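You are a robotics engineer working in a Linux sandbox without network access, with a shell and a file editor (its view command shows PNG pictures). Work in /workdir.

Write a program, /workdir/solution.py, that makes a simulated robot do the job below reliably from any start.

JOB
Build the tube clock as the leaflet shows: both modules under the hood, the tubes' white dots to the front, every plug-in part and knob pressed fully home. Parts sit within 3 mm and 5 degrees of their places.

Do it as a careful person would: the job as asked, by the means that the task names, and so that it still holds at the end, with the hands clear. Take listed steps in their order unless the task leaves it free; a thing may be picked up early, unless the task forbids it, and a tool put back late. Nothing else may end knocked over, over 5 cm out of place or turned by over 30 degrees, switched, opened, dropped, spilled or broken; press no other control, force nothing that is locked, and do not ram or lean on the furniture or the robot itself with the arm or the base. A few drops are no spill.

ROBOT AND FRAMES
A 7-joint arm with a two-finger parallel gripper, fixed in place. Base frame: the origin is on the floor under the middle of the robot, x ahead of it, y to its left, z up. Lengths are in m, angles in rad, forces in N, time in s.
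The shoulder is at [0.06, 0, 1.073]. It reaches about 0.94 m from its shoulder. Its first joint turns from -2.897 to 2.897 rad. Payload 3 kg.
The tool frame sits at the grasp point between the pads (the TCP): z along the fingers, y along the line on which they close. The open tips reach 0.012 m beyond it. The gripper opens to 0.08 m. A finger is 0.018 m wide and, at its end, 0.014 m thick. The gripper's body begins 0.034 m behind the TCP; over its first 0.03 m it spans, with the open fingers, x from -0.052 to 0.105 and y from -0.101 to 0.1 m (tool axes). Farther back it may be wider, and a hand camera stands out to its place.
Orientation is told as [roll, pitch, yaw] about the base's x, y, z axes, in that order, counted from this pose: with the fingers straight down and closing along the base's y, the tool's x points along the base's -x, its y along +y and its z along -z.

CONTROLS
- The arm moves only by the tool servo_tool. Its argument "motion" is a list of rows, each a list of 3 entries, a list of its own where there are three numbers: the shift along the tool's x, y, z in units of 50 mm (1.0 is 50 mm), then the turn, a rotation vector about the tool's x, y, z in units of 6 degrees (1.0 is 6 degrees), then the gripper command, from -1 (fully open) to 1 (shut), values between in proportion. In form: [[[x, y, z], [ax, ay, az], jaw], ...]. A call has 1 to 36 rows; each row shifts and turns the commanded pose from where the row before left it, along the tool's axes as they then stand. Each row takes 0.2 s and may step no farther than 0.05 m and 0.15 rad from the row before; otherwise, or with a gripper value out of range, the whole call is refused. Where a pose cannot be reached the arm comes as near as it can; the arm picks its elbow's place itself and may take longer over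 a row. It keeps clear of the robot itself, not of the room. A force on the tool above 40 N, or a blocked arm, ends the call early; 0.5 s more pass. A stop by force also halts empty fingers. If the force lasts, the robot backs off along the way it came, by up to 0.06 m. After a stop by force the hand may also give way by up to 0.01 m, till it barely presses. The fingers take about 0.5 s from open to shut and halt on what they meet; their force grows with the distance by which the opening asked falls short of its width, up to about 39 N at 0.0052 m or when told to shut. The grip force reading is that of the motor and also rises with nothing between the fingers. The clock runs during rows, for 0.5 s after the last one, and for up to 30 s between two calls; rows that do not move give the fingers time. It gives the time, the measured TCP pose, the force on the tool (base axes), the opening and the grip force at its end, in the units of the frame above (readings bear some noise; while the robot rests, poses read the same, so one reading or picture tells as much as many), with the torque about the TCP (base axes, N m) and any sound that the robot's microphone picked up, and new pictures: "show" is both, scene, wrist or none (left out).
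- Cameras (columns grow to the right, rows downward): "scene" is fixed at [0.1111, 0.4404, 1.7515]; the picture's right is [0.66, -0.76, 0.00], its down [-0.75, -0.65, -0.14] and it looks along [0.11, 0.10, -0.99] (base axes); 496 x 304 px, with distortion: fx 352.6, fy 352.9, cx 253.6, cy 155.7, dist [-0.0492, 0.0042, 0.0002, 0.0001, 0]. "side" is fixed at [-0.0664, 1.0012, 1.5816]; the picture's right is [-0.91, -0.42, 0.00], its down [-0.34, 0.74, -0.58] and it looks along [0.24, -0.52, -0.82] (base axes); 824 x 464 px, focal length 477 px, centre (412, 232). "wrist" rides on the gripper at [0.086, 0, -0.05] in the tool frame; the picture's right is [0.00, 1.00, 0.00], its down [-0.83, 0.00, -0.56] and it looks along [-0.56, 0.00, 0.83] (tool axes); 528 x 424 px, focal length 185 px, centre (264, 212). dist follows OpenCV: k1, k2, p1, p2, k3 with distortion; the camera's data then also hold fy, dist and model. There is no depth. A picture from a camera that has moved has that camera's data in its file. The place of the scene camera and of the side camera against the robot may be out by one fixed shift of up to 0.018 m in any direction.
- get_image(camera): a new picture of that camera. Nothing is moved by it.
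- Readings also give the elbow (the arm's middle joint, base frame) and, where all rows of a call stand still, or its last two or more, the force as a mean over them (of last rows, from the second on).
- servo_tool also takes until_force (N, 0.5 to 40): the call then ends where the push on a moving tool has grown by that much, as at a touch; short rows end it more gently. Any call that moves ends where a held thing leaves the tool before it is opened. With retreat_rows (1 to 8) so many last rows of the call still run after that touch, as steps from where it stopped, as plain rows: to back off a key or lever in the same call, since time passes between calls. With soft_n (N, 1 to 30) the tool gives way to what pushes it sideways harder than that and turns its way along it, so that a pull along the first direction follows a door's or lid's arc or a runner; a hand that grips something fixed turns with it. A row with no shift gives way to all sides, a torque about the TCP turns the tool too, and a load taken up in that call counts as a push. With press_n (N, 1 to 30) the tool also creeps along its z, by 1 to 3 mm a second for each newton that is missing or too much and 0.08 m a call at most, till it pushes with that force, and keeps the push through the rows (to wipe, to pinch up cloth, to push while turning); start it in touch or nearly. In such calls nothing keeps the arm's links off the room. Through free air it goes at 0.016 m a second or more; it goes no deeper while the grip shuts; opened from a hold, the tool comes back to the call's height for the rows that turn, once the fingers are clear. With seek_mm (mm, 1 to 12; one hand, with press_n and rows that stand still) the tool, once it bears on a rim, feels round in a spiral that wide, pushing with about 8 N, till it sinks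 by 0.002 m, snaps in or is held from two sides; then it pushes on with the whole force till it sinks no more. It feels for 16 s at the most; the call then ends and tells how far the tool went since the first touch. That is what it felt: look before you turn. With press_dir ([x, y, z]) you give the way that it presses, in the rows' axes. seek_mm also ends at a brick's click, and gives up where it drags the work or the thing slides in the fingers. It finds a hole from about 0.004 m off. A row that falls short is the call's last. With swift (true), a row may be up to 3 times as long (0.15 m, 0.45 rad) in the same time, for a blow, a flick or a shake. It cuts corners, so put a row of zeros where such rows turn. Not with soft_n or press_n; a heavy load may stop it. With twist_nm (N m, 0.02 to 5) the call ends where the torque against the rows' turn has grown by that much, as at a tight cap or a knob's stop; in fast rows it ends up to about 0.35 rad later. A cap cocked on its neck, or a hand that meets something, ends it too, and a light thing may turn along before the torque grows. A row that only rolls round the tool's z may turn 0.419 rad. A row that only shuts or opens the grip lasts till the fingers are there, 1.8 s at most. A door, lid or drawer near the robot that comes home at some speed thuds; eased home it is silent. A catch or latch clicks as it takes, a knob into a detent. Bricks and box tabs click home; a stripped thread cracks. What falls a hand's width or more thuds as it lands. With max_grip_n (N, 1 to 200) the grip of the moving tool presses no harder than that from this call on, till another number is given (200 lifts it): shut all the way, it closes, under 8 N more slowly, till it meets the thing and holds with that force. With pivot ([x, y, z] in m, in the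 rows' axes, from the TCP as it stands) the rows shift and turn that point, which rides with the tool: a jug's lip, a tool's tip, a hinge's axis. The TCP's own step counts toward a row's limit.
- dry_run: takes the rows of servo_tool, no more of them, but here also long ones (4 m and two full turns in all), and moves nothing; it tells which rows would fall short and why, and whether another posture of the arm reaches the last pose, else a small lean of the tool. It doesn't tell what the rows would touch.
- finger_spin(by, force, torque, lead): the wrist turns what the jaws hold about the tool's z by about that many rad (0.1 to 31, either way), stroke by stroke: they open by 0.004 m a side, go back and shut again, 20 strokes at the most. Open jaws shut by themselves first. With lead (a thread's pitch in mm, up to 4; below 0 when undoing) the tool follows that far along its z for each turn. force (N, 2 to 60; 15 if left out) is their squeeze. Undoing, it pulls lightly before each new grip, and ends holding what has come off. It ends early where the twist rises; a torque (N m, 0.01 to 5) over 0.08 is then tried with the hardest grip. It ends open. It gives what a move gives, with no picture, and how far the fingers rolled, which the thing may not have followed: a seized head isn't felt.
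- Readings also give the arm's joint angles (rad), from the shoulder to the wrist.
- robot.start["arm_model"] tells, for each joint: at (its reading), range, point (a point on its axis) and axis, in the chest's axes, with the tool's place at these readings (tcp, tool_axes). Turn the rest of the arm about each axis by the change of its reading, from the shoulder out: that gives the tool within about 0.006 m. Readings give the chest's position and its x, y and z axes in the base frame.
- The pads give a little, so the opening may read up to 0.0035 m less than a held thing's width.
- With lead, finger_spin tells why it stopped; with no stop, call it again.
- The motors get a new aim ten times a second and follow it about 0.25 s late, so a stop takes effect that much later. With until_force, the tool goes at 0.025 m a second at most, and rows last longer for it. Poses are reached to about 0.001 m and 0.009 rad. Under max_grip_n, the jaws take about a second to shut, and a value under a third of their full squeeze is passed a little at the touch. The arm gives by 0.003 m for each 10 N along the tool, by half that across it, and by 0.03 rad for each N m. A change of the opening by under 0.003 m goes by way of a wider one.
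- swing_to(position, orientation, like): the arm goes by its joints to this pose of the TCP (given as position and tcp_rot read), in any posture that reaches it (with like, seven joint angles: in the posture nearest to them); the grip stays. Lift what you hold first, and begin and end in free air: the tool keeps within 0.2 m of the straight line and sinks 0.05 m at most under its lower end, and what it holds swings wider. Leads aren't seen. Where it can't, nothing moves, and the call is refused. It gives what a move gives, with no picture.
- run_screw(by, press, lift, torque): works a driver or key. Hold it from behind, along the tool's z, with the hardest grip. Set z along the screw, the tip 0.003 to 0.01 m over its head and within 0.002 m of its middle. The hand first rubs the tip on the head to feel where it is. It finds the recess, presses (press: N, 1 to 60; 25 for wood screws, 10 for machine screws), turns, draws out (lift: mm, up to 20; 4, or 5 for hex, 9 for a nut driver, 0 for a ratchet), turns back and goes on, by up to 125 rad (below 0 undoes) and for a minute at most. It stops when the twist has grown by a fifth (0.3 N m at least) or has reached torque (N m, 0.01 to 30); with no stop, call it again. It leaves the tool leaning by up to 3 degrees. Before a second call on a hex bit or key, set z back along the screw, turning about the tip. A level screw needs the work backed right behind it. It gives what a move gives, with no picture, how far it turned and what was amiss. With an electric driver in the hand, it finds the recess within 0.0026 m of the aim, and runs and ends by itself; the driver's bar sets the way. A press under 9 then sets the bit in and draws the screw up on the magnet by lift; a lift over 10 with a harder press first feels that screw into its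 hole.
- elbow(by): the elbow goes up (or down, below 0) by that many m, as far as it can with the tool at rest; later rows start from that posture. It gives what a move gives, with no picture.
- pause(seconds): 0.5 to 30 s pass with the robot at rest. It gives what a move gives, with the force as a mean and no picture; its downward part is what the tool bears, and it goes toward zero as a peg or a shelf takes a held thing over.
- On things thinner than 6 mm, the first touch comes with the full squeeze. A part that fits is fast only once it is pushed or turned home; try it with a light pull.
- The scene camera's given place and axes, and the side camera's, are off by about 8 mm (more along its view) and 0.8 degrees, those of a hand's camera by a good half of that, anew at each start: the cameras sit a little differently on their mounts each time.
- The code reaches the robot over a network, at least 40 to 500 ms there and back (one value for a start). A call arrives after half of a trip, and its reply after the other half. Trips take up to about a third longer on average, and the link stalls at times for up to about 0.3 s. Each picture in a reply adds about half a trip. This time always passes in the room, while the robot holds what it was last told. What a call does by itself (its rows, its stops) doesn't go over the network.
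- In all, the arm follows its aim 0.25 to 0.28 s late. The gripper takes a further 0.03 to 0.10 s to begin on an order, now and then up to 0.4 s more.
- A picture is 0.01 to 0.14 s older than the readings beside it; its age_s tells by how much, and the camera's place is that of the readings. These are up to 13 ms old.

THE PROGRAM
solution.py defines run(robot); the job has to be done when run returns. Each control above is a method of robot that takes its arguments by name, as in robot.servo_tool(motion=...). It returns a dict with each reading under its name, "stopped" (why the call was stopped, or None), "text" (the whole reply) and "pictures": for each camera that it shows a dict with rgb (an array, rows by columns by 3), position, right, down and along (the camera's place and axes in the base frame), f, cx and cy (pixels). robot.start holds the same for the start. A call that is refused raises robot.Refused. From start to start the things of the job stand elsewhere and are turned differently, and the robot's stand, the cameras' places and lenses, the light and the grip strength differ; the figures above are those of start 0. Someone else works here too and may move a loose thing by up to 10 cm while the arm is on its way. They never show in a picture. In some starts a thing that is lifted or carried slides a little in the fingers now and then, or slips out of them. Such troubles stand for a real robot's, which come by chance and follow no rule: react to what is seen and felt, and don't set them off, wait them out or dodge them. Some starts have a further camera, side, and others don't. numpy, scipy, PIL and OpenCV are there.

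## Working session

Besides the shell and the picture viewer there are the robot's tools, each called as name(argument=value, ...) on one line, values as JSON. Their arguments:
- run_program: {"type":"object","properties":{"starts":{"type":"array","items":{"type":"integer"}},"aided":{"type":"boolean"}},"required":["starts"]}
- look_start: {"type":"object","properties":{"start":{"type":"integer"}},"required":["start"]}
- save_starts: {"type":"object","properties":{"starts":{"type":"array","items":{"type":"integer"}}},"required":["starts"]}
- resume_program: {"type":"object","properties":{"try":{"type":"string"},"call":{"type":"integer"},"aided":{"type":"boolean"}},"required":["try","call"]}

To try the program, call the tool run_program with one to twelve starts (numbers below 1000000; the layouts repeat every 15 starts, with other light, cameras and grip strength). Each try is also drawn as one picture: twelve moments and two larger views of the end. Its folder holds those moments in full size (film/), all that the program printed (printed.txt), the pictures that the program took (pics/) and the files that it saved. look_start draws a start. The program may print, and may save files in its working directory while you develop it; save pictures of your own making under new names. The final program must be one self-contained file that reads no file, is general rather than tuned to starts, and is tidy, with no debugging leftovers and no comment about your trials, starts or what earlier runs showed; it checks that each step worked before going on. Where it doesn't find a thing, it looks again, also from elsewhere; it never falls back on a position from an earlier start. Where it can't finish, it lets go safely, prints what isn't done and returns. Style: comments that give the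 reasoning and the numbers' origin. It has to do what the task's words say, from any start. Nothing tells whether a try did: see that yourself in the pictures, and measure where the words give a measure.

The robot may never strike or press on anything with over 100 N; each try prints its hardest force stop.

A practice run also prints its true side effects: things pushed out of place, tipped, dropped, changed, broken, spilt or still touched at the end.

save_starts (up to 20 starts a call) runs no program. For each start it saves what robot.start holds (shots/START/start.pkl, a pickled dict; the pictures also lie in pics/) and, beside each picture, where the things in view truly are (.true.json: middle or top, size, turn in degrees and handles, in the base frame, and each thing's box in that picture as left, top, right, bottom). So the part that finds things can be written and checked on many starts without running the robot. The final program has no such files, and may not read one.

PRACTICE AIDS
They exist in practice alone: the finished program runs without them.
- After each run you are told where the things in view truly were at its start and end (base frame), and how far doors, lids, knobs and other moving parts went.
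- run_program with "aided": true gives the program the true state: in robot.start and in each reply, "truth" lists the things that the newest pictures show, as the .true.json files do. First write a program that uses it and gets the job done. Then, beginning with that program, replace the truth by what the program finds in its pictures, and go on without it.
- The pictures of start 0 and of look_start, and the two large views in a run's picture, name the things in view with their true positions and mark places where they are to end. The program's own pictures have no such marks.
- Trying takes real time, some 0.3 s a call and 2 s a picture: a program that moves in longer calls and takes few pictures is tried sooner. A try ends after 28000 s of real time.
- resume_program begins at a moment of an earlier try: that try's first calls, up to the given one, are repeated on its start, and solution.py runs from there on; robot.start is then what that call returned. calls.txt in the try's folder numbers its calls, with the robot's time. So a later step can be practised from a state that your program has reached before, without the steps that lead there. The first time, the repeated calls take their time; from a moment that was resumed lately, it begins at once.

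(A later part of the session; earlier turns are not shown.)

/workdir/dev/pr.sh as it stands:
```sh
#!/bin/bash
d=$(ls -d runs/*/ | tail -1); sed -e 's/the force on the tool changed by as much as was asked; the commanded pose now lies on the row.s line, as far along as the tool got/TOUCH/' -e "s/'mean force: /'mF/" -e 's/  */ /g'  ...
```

```bash
cd /workdir; dev/pr.sh 330 | head -62
```

```text
gap 22.9 [224.8 -79.8 26.4]
== blue 0 (0, 0) 2
touch [ 0.2 0. -6. -0.1 0.2 -0. ] F [-0.4, -0.2, 0.2] t 28.4 ["stopped in row 5: TOUCH"]
press 10 [-0. -0.1 -3.7 0.1 0.1 0. ] F [-2.1, -0.8, 8.4] t 30.3 []
press 14 [ 0.4 0.1 -0.4 -0. 0.1 0. ] F [-2.9, -1.0, 14.2] t 32.1 ['heard: snap']
press 20 [ 0.4 0.2 -0.3 0.3 0. 0. ] F [0.1, 0.3, 18.8] t 34.0 []
 after pause [-0.3 -0.2 18.77] [-111.6 64.8 49.8]
 unloaded [0.53 2.79 7.62] [-111.6 64.8 49.9]
 truth [([0.282, 0.539, 0.786], -45.0, 0)]
gap 23.3 [-225.4 -81.1 26.4]
== purple 3 (1.5, 1.5) None
touch [ 1.2 -2. -6.9 -0. 0.2 0.3] F [-0.3, 0.5, 1.1] t 67.2 ["stopped in row 4: TOUCH"]
seek [-0.2 -0.3 -0.1 -0.3 0.1 0.1] F [1.0, 0.6, 0.1] t 72.2 ['the tool went since the first touch: [-0.0022, -0.0002, -0.0068]', 'heard: snap', 'stopped in row 2: it sank and bears again, or is held from two sides; the commanded pose is now the measured one']
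press 10 [-0.2 -0.3 0. -0.3 0.1 0.1] F [-1.3, -2.5, 10.0] t 74.1 []
press 14 [-0.2 -0.4 0. -0.3 0.1 0.1] F [-2.6, -3.3, 15.0] t 76.0 []
press 20 [-0.2 -0.4 0.1 -0.3 -0. 0.1] F [-4.9, -6.6, 22.1] t 77.9 []
 after pause [-5.36 -5.36 21.29] [111.8 64.6 49.4]
 unloaded [-1.54 -2.07 8.2 ] [111.8 64.4 49.5]
 truth [([0.44, 0.381, 0.786], -45.0, 1)]
gap 57.7 [ -0.5 -70.2 24. ]
== hood 0 (0, 0) 2
touch [ -0.3 -0.4 -14.7 0.2 0.1 0.2] F [0.4, -0.7, -1.4] t 108.2 ["stopped in row 3: TOUCH"]
press 4 [-0.4 -0.3 -6.6 0.2 -0.1 -0.1] F [0.1, -1.0, -0.6] t 110.1 []
press 8 [-0.6 -0.6 0.2 -0. -0.3 -0.2] F [-1.7, 0.7, 5.8] t 112.0 []
 after pause [-0.95 0.48 5.81] [-0.5 60.6 45.8]
 unloaded [-0.17 0.49 2.22] [-0.6 59.6 45.8]
 truth [([0.36, 0.46, 0.788], -45.0, 0)]
gap 11.1 [-296.1 15.8 41.8]
== lamp 0 (0, 0) 2
touch [-0.8 -0.5 -5.6 -0.3 -0.1 -0.1] F [-0.4, 1.0, -0.2] t 142.8 ["stopped in row 5: TOUCH"]
press 10 [-0.6 -0.2 -0.7 -0.1 -0.1 -0.1] F [-0.3, -0.3, 5.4] t 144.7 []
press 14 [-0.8 -0.5 1.3 -0.1 0. -0.1] F [-1.9, -2.6, 14.2] t 146.6 ['heard: snap']
press 20 [-0.7 -0.2 1.4 0.3 -0.2 -0.1] F [-1.3, 0.3, 20.3] t 148.4 []
 after pause [-1.13 -0.34 18.84] [-0.7 60.2 87.6]
 unloaded [0.78 2.28 7.55] [-0.6 60.2 87.7]
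 truth [([0.361, 0.46, 0.825], -44.0, 0)]
gap 18.1 [-230.2 70.6 47.3]
== tube 0 (1, 1) 2
touch [ 1. -0.7 -6.6 -0.1 -0.1 0. ] F [-0.9, 0.4, -0.7] t 181.7 ["stopped in row 4: TOUCH"]
press 10 [ 0.4 -0.7 -3.8 0. -0.1 0.1] F [-1.2, -1.8, 9.8] t 183.6 []
press 14 [ 0.6 -0.6 0.4 0.1 0. 0.1] F [-1.6, -2.8, 14.0] t 185.4 ['heard: snap']
press 20 [ 0.6 -0.3 0.4 0.4 -0.1 0.1] F [0.5, -1.9, 18.8] t 187.3 []
 after pause [-0.14 -1.51 18.96] [-33.4 60.3 91.6]
 unloaded [1.04 4.09 6.98] [-33.4 60. 91.6]
 truth [([0.156, 0.679, 0.786], -45.0, 0), ([0.337, 0.484, 0.83], -45.0, 0), ([0.53, 0.304, 0.786], -45.0, 0), ([0.58, 0.255, 0.786], -45.0, 0)]
gap 18.2 [-299.9 70.1 46.7]
== tube 4 (-2, 2) 2
touch [-2.1 -2.1 -7. 0.1 -0.2 0. ] F [0.5, 0.3, -0.1] t 216.6 ["stopped in row 4: TOUCH"]
seek [-0.3 -0. -0.6 0.1 0.5 0.1] F [0.6, 0.9, -0.4] t 225.1 ['the tool went since the first touch: [-0.0003, -0.0025, -0.0063]', 'stopped in row 2: it sank and bears again, or is held from two sides; the commanded pose is now the measured one']
press 10 [-0.3 -0. 1. 0.2 0.4 0.1] F [-0.3, -3.1, 10.2] t 227.0 ['heard: snap']
press 14 [-0.3 0. 1.1 0.4 0.3 0.1] F [-0.4, -1.0, 14.1] t 228.9 []
press 20 [-0.2 -0.2 1.1 0.4 0.3 0.1] F [-0.9, -3.3, 21.2] t 230.8 []
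 after pause [-1.4 -2.85 21.49] [-72.2 60.2 90.8]
 unloaded [1.94 4.61 6.81] [-72.1 59.8 90.9]
 truth [([0.31, 0.511, 0.831], -45.0, 0), ([0.337, 0.484, 0.83], -45.0, 0), ([0.53, 0.304, 0.786], -45.0, 0), ([0.58, 0.255, 0.786], -45.0, 0)]
gap 17.9 [230.1 70. 47.2]
== tube 0 (0, -1) None
touch [ 0.4 -0.3 -6.7 -0. -0.2 -0.2] F [0.3, 1.3, -0.8] t 261.1 ["stopped in row 5: TOUCH"]
press 10 [ 0.1 -0.4 -3.4 0.1 -0.2 -0.2] F [-0.5, -1.7, 9.6] t 263.0 []
press 14 [ 0.2 -0.2 0.5 0.1 -0.1 -0.1] F [-1.6, -3.4, 14.5] t 264.9 ['heard: snap']
press 20 [ 0.1 -0.4 0.6 -0. -0.1 -0.1] F [-2.1, -3.9, 19.1] t 266.8 []
 after pause [-2.48 -4.14 19.36] [34. 60.5 91.4]
```

```bash
cd /workdir && ls -la . src dev && wc -l src/* dev/*
```

```text
.:
total 60
drwxr-xr-x  8 agent agent  4096 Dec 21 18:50 .
drwxr-xr-x 22 root  root   4096 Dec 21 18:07 ..
drwxr-xr-x  2 agent agent  4096 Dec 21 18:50 dev
drwxr-xr-x  2 agent agent  4096 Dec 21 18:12 pics
drwxr-xr-x  9 agent agent  4096 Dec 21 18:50 runs
drwxr-xr-x 29 agent agent  4096 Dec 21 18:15 shots
-rw-r--r--  1 agent agent 17934 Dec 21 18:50 solution.py
drwxr-xr-x  2 agent agent  4096 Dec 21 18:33 src
drwxr-xr-x  3 agent agent  4096 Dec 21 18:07 start0
-rw-r--r--  1 agent agent   943 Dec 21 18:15 summ.py

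dev:
total 68
drwxr-xr-x 2 agent agent 4096 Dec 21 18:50 .
drwxr-xr-x 8 agent agent 4096 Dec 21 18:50 ..
-rw-r--r-- 1 agent agent  996 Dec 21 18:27 cal1.py
-rw-r--r-- 1 agent agent 2274 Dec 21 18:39 cal2.py
-rw-r--r-- 1 agent agent 1756 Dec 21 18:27 core.py
-rw-r--r-- 1 agent agent 6649 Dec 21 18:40 dims.py
-rw-r--r-- 1 agent agent 1196 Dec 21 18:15 ex1.py
-rw-r--r-- 1 agent agent 1838 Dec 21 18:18 ex2.py
-rw-r--r-- 1 agent agent 2179 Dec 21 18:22 ex3.py
-rw-r--r-- 1 agent agent 1755 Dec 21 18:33 ex4.py
-rw-r--r-- 1 agent agent 2087 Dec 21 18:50 ex5.py
-rw-r--r-- 1 agent agent 2247 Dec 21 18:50 exlib.py
-rw-r--r-- 1 agent agent  623 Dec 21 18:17 mont.py
-rw-r--r-- 1 agent agent 1035 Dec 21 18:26 ortho.py
-rwxr-xr-x 1 agent agent  267 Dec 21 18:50 pr.sh
-rw-r--r-- 1 agent agent  559 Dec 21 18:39 t.py

src:
total 44
drwxr-xr-x 2 agent agent 4096 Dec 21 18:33 .
drwxr-xr-x 8 agent agent 4096 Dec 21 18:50 ..
-rw-r--r-- 1 agent agent  168 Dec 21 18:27 00_head.py
-rw-r--r-- 1 agent agent 7224 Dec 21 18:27 10_geometry.py
-rw-r--r-- 1 agent agent 1760 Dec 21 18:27 20_models.py
-rw-r--r-- 1 agent agent 9893 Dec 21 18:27 30_vision.py
-rw-r--r-- 1 agent agent 6208 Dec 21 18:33 40_arm.py
    8 src/00_head.py
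  179 src/10_geometry.py
   45 src/20_models.py
  184 src/30_vision.py
  132 src/40_arm.py
   21 dev/cal1.py
   35 dev/cal2.py
   27 dev/core.py
   77 dev/dims.py
   29 dev/ex1.py
   48 dev/ex2.py
   40 dev/ex3.py
   26 dev/ex4.py
   31 dev/ex5.py
   40 dev/exlib.py
   11 dev/mont.py
   20 dev/ortho.py
    2 dev/pr.sh
    9 dev/t.py
  964 total
```

```bash
cd /workdir && cat src/00_head.py src/10_geometry.py src/20_models.py
```

```text
"""Build the tube clock."""

import itertools

import cv2
import numpy as np
from scipy.spatial import ConvexHull, cKDTree
from scipy.spatial.transform import Rotation

# ---------------------------------------------------------------------------
# Geometry. Lengths are in mm, poses are 4 x 4 matrices.
# ---------------------------------------------------------------------------

UP = np.array([0.0, 0.0, 1.0])


def pose(rotation=None, place=(0, 0, 0)):
    matrix = np.eye(4)
    if rotation is not None:
        matrix[:3, :3] = rotation
    matrix[:3, 3] = place
    return matrix


def shift(x, y, z):
    return pose(place=(x, y, z))


def turn(axis, degrees):
    return pose(Rotation.from_euler(axis, degrees, degrees=True).as_matrix())


def twist(six):
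    """The pose of a shift (mm) and a rotation vector (degrees)."""
    return pose(cv2.Rodrigues(np.radians(np.asarray(six[3:], float)))[0], six[:3])


def untwist(matrix):
    return np.r_[matrix[:3, 3], Rotation.from_matrix(matrix[:3, :3]).as_rotvec(degrees=True)]


def inverse(matrix):
    return pose(matrix[:3, :3].T, -matrix[:3, :3].T @ matrix[:3, 3])


def apply(matrix, points):
    return np.asarray(points, float) @ matrix[:3, :3].T + matrix[:3, 3]


def moved(matrix, offset):
    """A pose shifted along the axes of the frame that it is given in."""
    return pose(matrix[:3, :3], matrix[:3, 3] + offset)


def apart(first, second):
    """Distance (mm) and angle (degrees) between two poses."""
    six = untwist(inverse(first) @ second)
    return np.linalg.norm(six[:3]), np.linalg.norm(six[3:])


def blend(first, second, share):
    return first @ twist(untwist(inverse(first) @ second) * share)


def unit(vectors):
    return vectors / np.maximum(np.linalg.norm(vectors, axis=-1, keepdims=True), 1e-9)


def heading(vector):
    return np.degrees(np.arctan2(vector[1], vector[0]))


def lean(matrix):
    """Degrees between a pose's z and straight up."""
    return np.degrees(np.arccos(np.clip(matrix[2, 2], -1, 1)))


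class Solid:
    """The convex hull of some points, in one paint."""

    def __init__(self, points, paint):
        self.points = np.asarray(points, float)
        self.paint = paint
        hull = ConvexHull(self.points)
        same = np.abs(hull.equations[:, None] - hull.equations[None]).max(axis=2) < 1e-4
        first, face = np.unique(same.argmax(axis=1), return_inverse=True)
        self.normals, self.offsets = hull.equations[first, :3], hull.equations[first, 3]
        self.triangles, self.triangle_faces = hull.simplices, face
        edges = [(*np.delete(hull.simplices[i], k), face[i], face[j])
                 for i, others in enumerate(hull.neighbors) for k, j in enumerate(others)
                 if face[i] < face[j]]
        self.edges = np.array(edges)
        self.middle = (self.points.min(axis=0) + self.points.max(axis=0)) / 2
        self.radius = np.linalg.norm(self.points - self.middle, axis=1).max()

    def cast(self, origin, rays):
        """Where unit rays enter (inf for a miss), and by which face."""
        height = self.normals @ origin + self.offsets
        slope = rays @ self.normals.T
        crossing = -height / np.where(np.abs(slope) < 1e-9, 1e-9, slope)
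        entries = np.where(slope <= -1e-9, crossing, -np.inf)
        leaves = np.where(slope > -1e-9, crossing, np.inf).min(axis=1)
        enters = entries.max(axis=1)
        return np.where((enters < leaves) & (enters > 0), enters, np.inf), entries.argmax(axis=1)

    def distance(self, points):
        """Height over the nearest face plane: below 0 inside, a little short near corners."""
        return (points @ self.normals.T + self.offsets).max(axis=-1)

    def surface(self, spacing):
        """Points spread evenly over the faces, with their normals."""
        a, b, c = self.points[self.triangles].transpose(1, 0, 2)
        area = np.cumsum(np.linalg.norm(np.cross(b - a, c - a), axis=1) / 2)
        index = np.arange(max(4, int(area[-1] / spacing ** 2))) + 0.5
        which = np.searchsorted(area, index / len(index) * area[-1])
        # Multiples of the plastic number's powers fill a square without clumps.
        s, t = np.sqrt(index * 0.754878 % 1)[:, None], (index * 0.569840 % 1)[:, None]
        points = a[which] * (1 - s) + s * (b[which] * (1 - t) + c[which] * t)
        return points, self.normals[self.triangle_faces[which]]


def box(xs, ys, zs, paint=None):
    """A box between bounds; a single number is a size about zero."""
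    xs, ys, zs = ((-s / 2, s / 2) if np.isscalar(s) else s for s in (xs, ys, zs))
    return Solid([(x, y, z) for x in xs for y in ys for z in zs], paint)


def lathe(profile, paint=None, at=(0, 0), sides=24):
    """A round body about z from (radius, height) pairs."""
    angle = np.arange(sides) * 2 * np.pi / sides
    # Corners stand a little out, so that the polygon's mean radius is the one asked for.
    grow = 2 / (1 + np.cos(np.pi / sides))
    return Solid([(at[0] + grow * r * np.cos(a), at[1] + grow * r * np.sin(a), z)
                  for r, z in profile for a in angle], paint)


def rod(radius, low, high, paint=None, at=(0, 0), sides=24):
    return lathe([(radius, low), (radius, high)], paint, at, sides)


def ball(radius, height, paint):
    angle = np.radians([-75, -45, -15, 15, 45, 75])
    return lathe(list(zip(radius * np.cos(angle), height + radius * np.sin(angle))), paint, sides=12)


class Shape:
    """Solids that move as one."""

    def __init__(self, *solids):
        self.solids = solids
        self.points = np.vstack([s.points for s in solids])
        self.middle = (self.points.min(axis=0) + self.points.max(axis=0)) / 2
        self.radius = np.linalg.norm(self.points - self.middle, axis=1).max()
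        self.ends = np.vstack([s.points[s.edges[:, :2]] for s in solids])
        self.sides = np.vstack([s.normals[s.edges[:, 2:]] for s in solids])
        self.owner = np.concatenate([np.full(len(s.edges), i) for i, s in enumerate(solids)])

    def cast(self, origin, rays):
        """Depth, solid number and normal of what unit rays meet first."""
        depth = np.full(len(rays), np.inf)
        number, normal = np.full(len(rays), -1), np.zeros((len(rays), 3))
        for i, solid in enumerate(self.solids):
            near = passing(origin, rays, solid.middle, solid.radius)
            if len(near):
                reach, face = solid.cast(origin, rays[near])
                first = reach < depth[near]
                near = near[first]
                depth[near], number[near], normal[near] = reach[first], i, solid.normals[face[first]]
        return depth, number, normal

    def distance(self, points):
        return np.min([s.distance(points) for s in self.solids], axis=0)

    def surface(self, spacing):
        """Points on the outside, with normals and solid numbers."""
        found = []
        for i, solid in enumerate(self.solids):
            points, normals = solid.surface(spacing)
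            outside = self.distance(points + 0.05 * normals) > 0
            found.append((points[outside], normals[outside], np.full(outside.sum(), i)))
        return tuple(np.concatenate(column) for column in zip(*found))


def passing(origin, rays, middle, radius):
    """The numbers of the rays whose lines go through a sphere."""
    offset = middle - origin
    return np.flatnonzero(offset @ offset - (rays @ offset) ** 2 < radius ** 2)

# Colours (sRGB) of faces that look up and of those that look sideways.
PAINTS = {
    "mat": ((90, 125, 155), (70, 60, 40)),
    "table": ((75, 100, 92), (120, 95, 50)),
    "wood": ((110, 82, 68), (55, 42, 35)),
    "circuit": ((35, 100, 62), (25, 65, 40)),
    "black": ((48, 50, 54), (24, 26, 28)),
    "hole": ((25, 28, 28), (25, 28, 28)),
    "steel": ((190, 195, 195), (95, 105, 105)),
    "cream": ((225, 230, 215), (135, 140, 130)),
    "blue": ((55, 100, 200), (25, 55, 130)),
    "purple": ((125, 65, 185), (65, 30, 110)),
    "yellow": ((205, 190, 80), (150, 135, 45)),
    "white": ((220, 228, 235), (150, 160, 165)),
    "brass": ((195, 160, 55), (70, 65, 15)),
    "brown": ((75, 65, 68), (45, 36, 36)),
    "anode": ((65, 68, 70), (48, 52, 52)),
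    "mica": ((175, 182, 172), (110, 115, 110)),
    "orange": ((215, 125, 80), (165, 85, 50)),
}
PAINT_NUMBER = {name: number for number, name in enumerate(PAINTS)}
PAINT_TOP, PAINT_SIDE = np.array(list(PAINTS.values()), np.float32).transpose(1, 0, 2)


class Kind:
    def __init__(self, name, looks):
        self.name, self.looks = name, Shape(*looks)
        self.paints = np.array([PAINT_NUMBER.get(s.paint, -1) for s in looks])


class Thing:
    def __init__(self, kind, place):
        self.kind, self.pose = kind, place


def about(middle, size):
    return middle - size / 2, middle + size / 2

TABLE = Kind("table", [box(900, (-170, 400), (-30, -10), "table")])
MAT = Kind("mat", [box(720, 300, (-10, 0), "mat")])
HOOD = Kind("hood", [box(320, 58, (0, 32), "cream")]
            + [box(about(u, 19.6), 11.6, (31, 32.02), "hole") for u in (-72, -34, 34, 72)]
            + [box(11, 9.5, (31, 32.02), "hole")]
            + [rod(3.7, 31, 32.02, "hole", (u, 0), 12) for u in (-144, 144)])
```

```bash
cd /workdir && cat src/30_vision.py src/40_arm.py
```

```text
# ---------------------------------------------------------------------------
# Vision: pictures are compared with what the models would look like.
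# ---------------------------------------------------------------------------

def camera_pose(picture):
    left, _, right = np.linalg.svd(np.c_[picture["right"], picture["down"], picture["along"]])
    return pose(left @ right, np.asarray(picture["position"]) * 1000)


class View:
    """One picture with its camera; hand holds the gripper's pieces that are in the way."""

    def __init__(self, picture, tool=None, hand=()):
        self.rgb = picture["rgb"].astype(np.float32)
        self.size = np.array(self.rgb.shape[1::-1])
        self.focal = np.array([picture["f"], picture.get("fy", picture["f"])])
        # The given centre counts from the picture's corner, array indices from a pixel's middle.
        self.centre = np.array([picture["cx"], picture["cy"]]) - 0.5
        self.given = self.pose = camera_pose(picture)
        self.tool, self.hand = tool, list(hand)
        self.gain = np.ones(3, np.float32)

    @property
    def eye(self):
        return self.pose[:3, 3]

    def project(self, points):
        local = (points - self.eye) @ self.pose[:3, :3]
        return local[..., :2] / np.maximum(local[..., 2:], 1.0) * self.focal + self.centre

    def rays(self, pixels):
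        flat = (pixels - self.centre) / self.focal
        return unit(np.c_[flat, np.ones(len(flat))]) @ self.pose[:3, :3].T

    def contains(self, pixels, border=2):
        return ((pixels >= border) & (pixels <= self.size - 1 - border)).all(axis=-1)

    def sample(self, pixels, image=None):
        image = self.rgb if image is None else image
        x, y = np.moveaxis(pixels.astype(np.float32), -1, 0)
        return cv2.remap(image, x, y, cv2.INTER_LINEAR, borderMode=cv2.BORDER_REPLICATE)

    def trace(self, pixels, things):
        """Depth, thing number, solid number, paint number and normal at some pixels."""
        rays = self.rays(pixels)
        depth, normal = np.full(len(rays), np.inf), np.zeros((len(rays), 3))
        owner, solid, paint = np.full((3, len(rays)), -1)
        for i, thing in enumerate(list(things) + self.hand):
            shape, rotation = thing.kind.looks, thing.pose[:3, :3]
            near = passing(self.eye, rays, apply(thing.pose, shape.middle), shape.radius)
            if len(near):
                reach, number, facing = shape.cast(apply(inverse(thing.pose), self.eye), rays[near] @ rotation)
                first = reach < depth[near]
                near = near[first]
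                depth[near], owner[near], solid[near] = reach[first], i, number[first]
                paint[near] = thing.kind.paints[number[first]]
                normal[near] = facing[first] @ rotation.T
        return depth, owner, solid, paint, normal

    def balance(self, things):
        """Take the light's colour and the exposure from the mat and the table."""
        grid = np.stack(np.meshgrid(*(np.arange(8, n, 16.0) for n in self.size)), axis=-1).reshape(-1, 2)
        paint, normal = self.trace(grid, things)[3:]
        seen = self.sample(grid[None])[0]
        for names in (["mat"], ["mat", "table"]):
            plain = np.isin(paint, [PAINT_NUMBER[name] for name in names]) & (normal[:, 2] > 0.9)
            if plain.sum() >= 40:
                self.gain = np.median(seen[plain] / shade(paint[plain], normal[plain]), axis=0)
                return


def shade(paint, normal):
    """The colour of paints on faces with these normals. The light comes from above."""
    up = np.clip(normal[..., 2:], -0.5, 1)
    return PAINT_SIDE[paint] + (PAINT_TOP[paint] - PAINT_SIDE[paint]) * up


class Edges:
    """Points on a thing's visible edges, and where one picture shows each of them."""

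    def __init__(self, view, thing, things, reach):
        self.view, self.thing = view, thing
        self.spread(things)
        self.target, self.weight = np.zeros((0, 2)), np.zeros(0)
        if len(self.points):
            self.search(reach)

    def spread(self, things):
        """Choose the points: on outlines and creases, unhidden, with unlike colours on their sides."""
        view, thing, shape = self.view, self.thing, self.thing.kind.looks
        facing = np.einsum("eki,ei->ek", shape.sides,
                           apply(inverse(thing.pose), view.eye) - shape.ends[:, 0]) > 0
        crease = (shape.sides[:, 0] * shape.sides[:, 1]).sum(axis=1) < 0.8
        drawn = (facing[:, 0] != facing[:, 1]) | (facing.all(axis=1) & crease)
        ends, owner = shape.ends[drawn], shape.owner[drawn]
        length = np.linalg.norm(ends[:, 1] - ends[:, 0], axis=1)
        distance = np.linalg.norm(apply(thing.pose, ends.mean(axis=1)) - view.eye, axis=1)
        # A point every 2 pixels, but no more than 60 on one edge.
        count = np.minimum(length * view.focal[0] / np.maximum(distance, 60) / 2, 60)
        mark = np.arange(0.5, count.sum())
        edge = np.searchsorted(np.cumsum(count), mark)
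        share = (np.cumsum(count)[edge] - mark) / count[edge]
        along = unit(ends[edge, 1] - ends[edge, 0])
        points = ends[edge, 0] + along * (share * length[edge])[:, None]
        pixels = view.project(apply(thing.pose, points))
        tangent = view.project(apply(thing.pose, points + 0.2 * along)) - pixels
        keep = view.contains(pixels, 5) & (np.linalg.norm(tangent, axis=1) > 0.02)
        points, pixels, owner = points[keep], pixels[keep], owner[edge][keep]
        across = unit(tangent[keep]) @ np.array([[0, 1], [-1, 0]])

        steps = np.array([-1.4, -0.15, 0.15, 1.4])
        probes = pixels[:, None] + steps[:, None] * across[:, None]
        depth, hit, solid, paint, normal = (column.reshape(len(points), 4, *column.shape[1:])
                                            for column in view.trace(probes.reshape(-1, 2), things))
        own = (hit == things.index(thing)) & (solid == owner[:, None])
        own &= np.abs(depth - np.linalg.norm(apply(thing.pose, points) - view.eye, axis=1)[:, None]) < 4
        colour = np.minimum(shade(paint, normal) * view.gain, 255)
        step = colour[:, 2] - colour[:, 1]
        wide = colour[:, 3] - colour[:, 0]
        # Where a second edge lies within a pixel and a half, the two blur into one.
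        alone = np.linalg.norm(wide - step, axis=1) < 0.6 * np.linalg.norm(step, axis=1)
        keep = (own[:, 1:3].any(axis=1) & alone & (paint >= 0).all(axis=1) & (hit < len(things)).all(axis=1)
                & (np.linalg.norm(step, axis=1) > 14 * view.gain.mean()))
        self.points, self.pixels, self.across = points[keep], pixels[keep], across[keep]
        self.step, self.owner = step[keep], owner[keep]

    def search(self, reach):
        """Look across each edge, reach pixels either way, for the expected change of colour."""
        offsets = np.arange(-reach - 1.5, reach + 1.75, 0.5)
        line = self.pixels[:, None] + offsets[:, None] * self.across[:, None]
        beside = 0.8 * self.across[:, None, ::-1] * [1, -1]
        profile = sum(self.view.sample(line + k * beside) for k in (-1, 0, 1)) / 3
        change = profile[:, 4:] - profile[:, :-4]
        offsets = offsets[2:-2]
        rise = (change * unit(self.step)[:, None]).sum(axis=2)
        likeness = np.clip(rise / (np.linalg.norm(change, axis=2) + 3), 0, 1)
        expected = np.linalg.norm(self.step, axis=1)
        inner = rise[:, 1:-1]
        peak = (inner >= rise[:, :-2]) & (inner > rise[:, 2:])
        merit = (np.minimum(inner, 1.2 * expected[:, None]) * likeness[:, 1:-1] ** 2 * peak
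                 * np.exp(-0.5 * (offsets[1:-1] / reach) ** 2))
        best, rows = merit.argmax(axis=1) + 1, np.arange(len(merit))
        before, top, after = (rise[rows, best + k] for k in (-1, 0, 1))
        vertex = 0.25 * (before - after) / np.minimum(before - 2 * top + after, -1e-6)
        self.target = self.pixels + (offsets[best] + np.clip(vertex, -0.25, 0.25))[:, None] * self.across
        found = merit.max(axis=1) > np.maximum(0.15 * expected, 5)
        # Grain moves a faint edge more than a strong one.
        self.weight = found / (0.25 + 5 / np.maximum(top, 1))

    def misfit(self):
        """Pixels from the model's edges, as they lie now, to those seen."""
        return ((self.view.project(apply(self.thing.pose, self.points)) - self.target) * self.across).sum(axis=1)


def adjust(views, subjects, things, place, spread, reaches):
    """Find the numbers at which place(numbers) makes the subjects' edges match the pictures.

    spread is how far each number is believed to be from zero beforehand. Gives the numbers
    and the share of the edge points that are found within a pixel.
    """
    spread = np.asarray(spread, float)
    numbers = np.zeros(len(spread))
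    for reach in reaches:
        place(numbers)
        edges = [Edges(view, subject, things, reach) for view in views for subject in subjects]
        # Neighbouring points share their errors; about four of them count as one.
        weight = np.concatenate([e.weight for e in edges]) / 2
        if np.count_nonzero(weight) < 8:
            return numbers, 0.0

        def misfit(trial):
            place(trial)
            return np.concatenate([e.misfit() for e in edges])

        error = misfit(numbers)
        slope = np.array([misfit(numbers + 0.01 * row) - error for row in np.eye(len(spread))]).T / 0.01
        change = np.zeros(len(spread))
        for tolerance in np.geomspace(reach, max(0.4, reach / 5), 5):
            trust = weight ** 2 / (1 + ((error + slope @ change) / tolerance) ** 2) ** 2
            change = -np.linalg.solve((slope.T * trust) @ slope + np.diag(spread ** -2),
                                      (slope.T * trust) @ error + numbers / spread ** 2)
        numbers = numbers + change
    return numbers, float(np.mean((np.abs(misfit(numbers)) < 1) & (weight > 0)))

# ---------------------------------------------------------------------------
# The arm
# ---------------------------------------------------------------------------

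DOWN = pose(np.diag([-1.0, 1.0, -1.0]))  # the tool at orientation zero
STILL = [0.0, 0.0, 0.0]


def tool_pose(reply):
    rotation = Rotation.from_euler("xyz", reply["tcp_rot"]).as_matrix()
    return pose(rotation, np.array(reply["position"]) * 1000) @ DOWN


def tool_at(place, yaw, tilt=0):
    """A tool pose: the camera looks along the heading yaw, and a tilt above 0 raises it."""
    return shift(*place) @ turn("z", yaw) @ turn("y", tilt) @ DOWN


def swing_and_yaw(tool):
    """A tool's orientation as a turn about the vertical followed by a lean (degrees)."""
    axis = np.cross(UP, -tool[:3, 2])
    swing = unit(axis) * np.degrees(np.arctan2(np.linalg.norm(axis), -tool[2, 2]))
    return swing, heading((twist(np.r_[STILL, -swing]) @ tool @ DOWN)[:3, 0])


def glide(start, end, rounds=0):
    """Poses on a straight line, 45 mm and 8 degrees apart at most, with extra whole turns."""
    (swing, yaw), (last_swing, last_yaw) = swing_and_yaw(start), swing_and_yaw(end)
    yaw_change = (last_yaw - yaw + 180) % 360 - 180 + 360 * rounds
    way = end[:3, 3] - start[:3, 3]
    angle = abs(yaw_change) + np.linalg.norm(last_swing - swing)
    count = max(1, int(np.ceil(max(np.linalg.norm(way) / 45, angle / 8))))
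    return [twist(np.r_[start[:3, 3] + share * way, swing + share * (last_swing - swing)])
            @ turn("z", yaw + share * yaw_change) @ DOWN for share in np.arange(1, count + 1) / count]


class Kinematics:
    """The arm's own model of its joints, to tell beforehand how it would follow a path."""

    def __init__(self, start):
        model = start["arm_model"]
        chest = pose(np.array(start["chest axes"]).T, np.array(start["chest position"]) * 1000)
        self.zero, self.limits = np.array(model["at"]), np.array(model["range"])
        self.points = apply(chest, np.array(model["point"]) * 1000)
        self.axes = unit(np.array(model["axis"]) @ chest[:3, :3].T)
        self.tool = chest @ pose(np.array(model["tool_axes"]).T, np.array(model["tcp"]) * 1000)
        self.cross = np.cross(np.eye(3)[None], self.axes[:, None])

    def forward(self, joints):
        """The tool's pose, and a point on each joint's axis with that axis."""
        angle = (joints - self.zero)[:, None, None]
        links = np.tile(np.eye(4), (7, 1, 1))
        links[:, :3, :3] += np.sin(angle) * self.cross + (1 - np.cos(angle)) * self.cross @ self.cross
        links[:, :3, 3] = self.points - (links[:, :3, :3] @ self.points[..., None])[..., 0]
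        for i in range(1, 7):
            links[i] = links[i - 1] @ links[i]
        points = (links[:, :3, :3] @ self.points[..., None])[..., 0] + links[:, :3, 3]
        return links[6] @ self.tool, points, (links[:, :3, :3] @ self.axes[..., None])[..., 0]

    def solve(self, joints, goal):
        """The joint angles at a nearby pose, by the least motion; None at a joint's end or out of reach."""
        for _ in range(8):
            tool, points, axes = self.forward(joints)
            error = np.r_[(goal[:3, 3] - tool[:3, 3]) / 1000,
                          0.3 * cv2.Rodrigues(goal[:3, :3] @ tool[:3, :3].T)[0].ravel()]
            if np.abs(error).max() < 0.001:
                room = np.minimum(joints - self.limits[:, 0], self.limits[:, 1] - joints)
                return joints if room.min() > 0.08 else None
            jacobian = np.vstack([np.cross(axes, (tool[:3, 3] - points) / 1000).T, 0.3 * axes.T])
            joints = joints + jacobian.T @ np.linalg.solve(jacobian @ jacobian.T + 3e-4 * np.eye(6), error)
        return None

    def follow(self, joints, path):
        """The joint angles at each pose of a path, or None if the arm can't follow it."""
        found = []
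        for goal in path:
            joints = self.solve(joints, goal)
            if joints is None:
                return None
            found.append(joints)
        return found


class Arm:
    """The robot's controls in mm and poses. Rows count from the commanded pose, kept here as aim."""

    def __init__(self, robot):
        self.robot, self.kinematics = robot, Kinematics(robot.start)
        self.jaw = -1.0
        self.read(robot.start)
        self.aim = self.pose

    def read(self, reply):
        self.reply, self.pose = reply, tool_pose(reply)
        self.joints = np.array(reply["joint angles"])
        self.gap = reply["finger_gap"] * 1000
        self.force = np.array(reply.get("mean force", reply["contact_force"]))

    def move(self, path, step=45.0, rest=0, **options):
        """Go through poses in rows of step mm at most, then stand for some rows. True if not stopped."""
        rows, last = [], self.aim
        for goal in path:
            distance, angle = apart(last, goal)
            count = max(1, int(np.ceil(max(distance / step, angle / 8.3) - 1e-6)))
            poses = [blend(last, goal, i / count) for i in range(count + 1)]
            for before, after in zip(poses, poses[1:]):
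                six = untwist(inverse(before) @ after)
                rows.append((after, [(six[:3] / 50).tolist(), (six[3:] / 6).tolist(), self.jaw]))
            last = goal
        rows += [(last, [STILL, STILL, self.jaw])] * rest
        for first in range(0, len(rows), 36):
            poses, motion = zip(*rows[first:first + 36])
            self.read(self.robot.servo_tool(motion=list(motion), **options))
            if self.reply["stopped"] or "out of reach" in self.reply["text"]:
                self.aim = self.pose
                return False
            self.aim = poses[-1]
        return True

    def settle(self, goal, within=0.35):
        """Joint friction leaves the tool up to a mm off its aim: correct by the readings."""
        for _ in range(4):
            distance, angle = apart(self.pose, goal)
            if distance < within and angle < 0.5:
                break
            self.aim = blend(self.aim, self.pose, 0.6)
            self.move([goal])

    def grip(self, gap, **options):
        self.jaw = float(np.clip(1 - gap / 40, -1, 1))
        self.move([], rest=2, **options)
```

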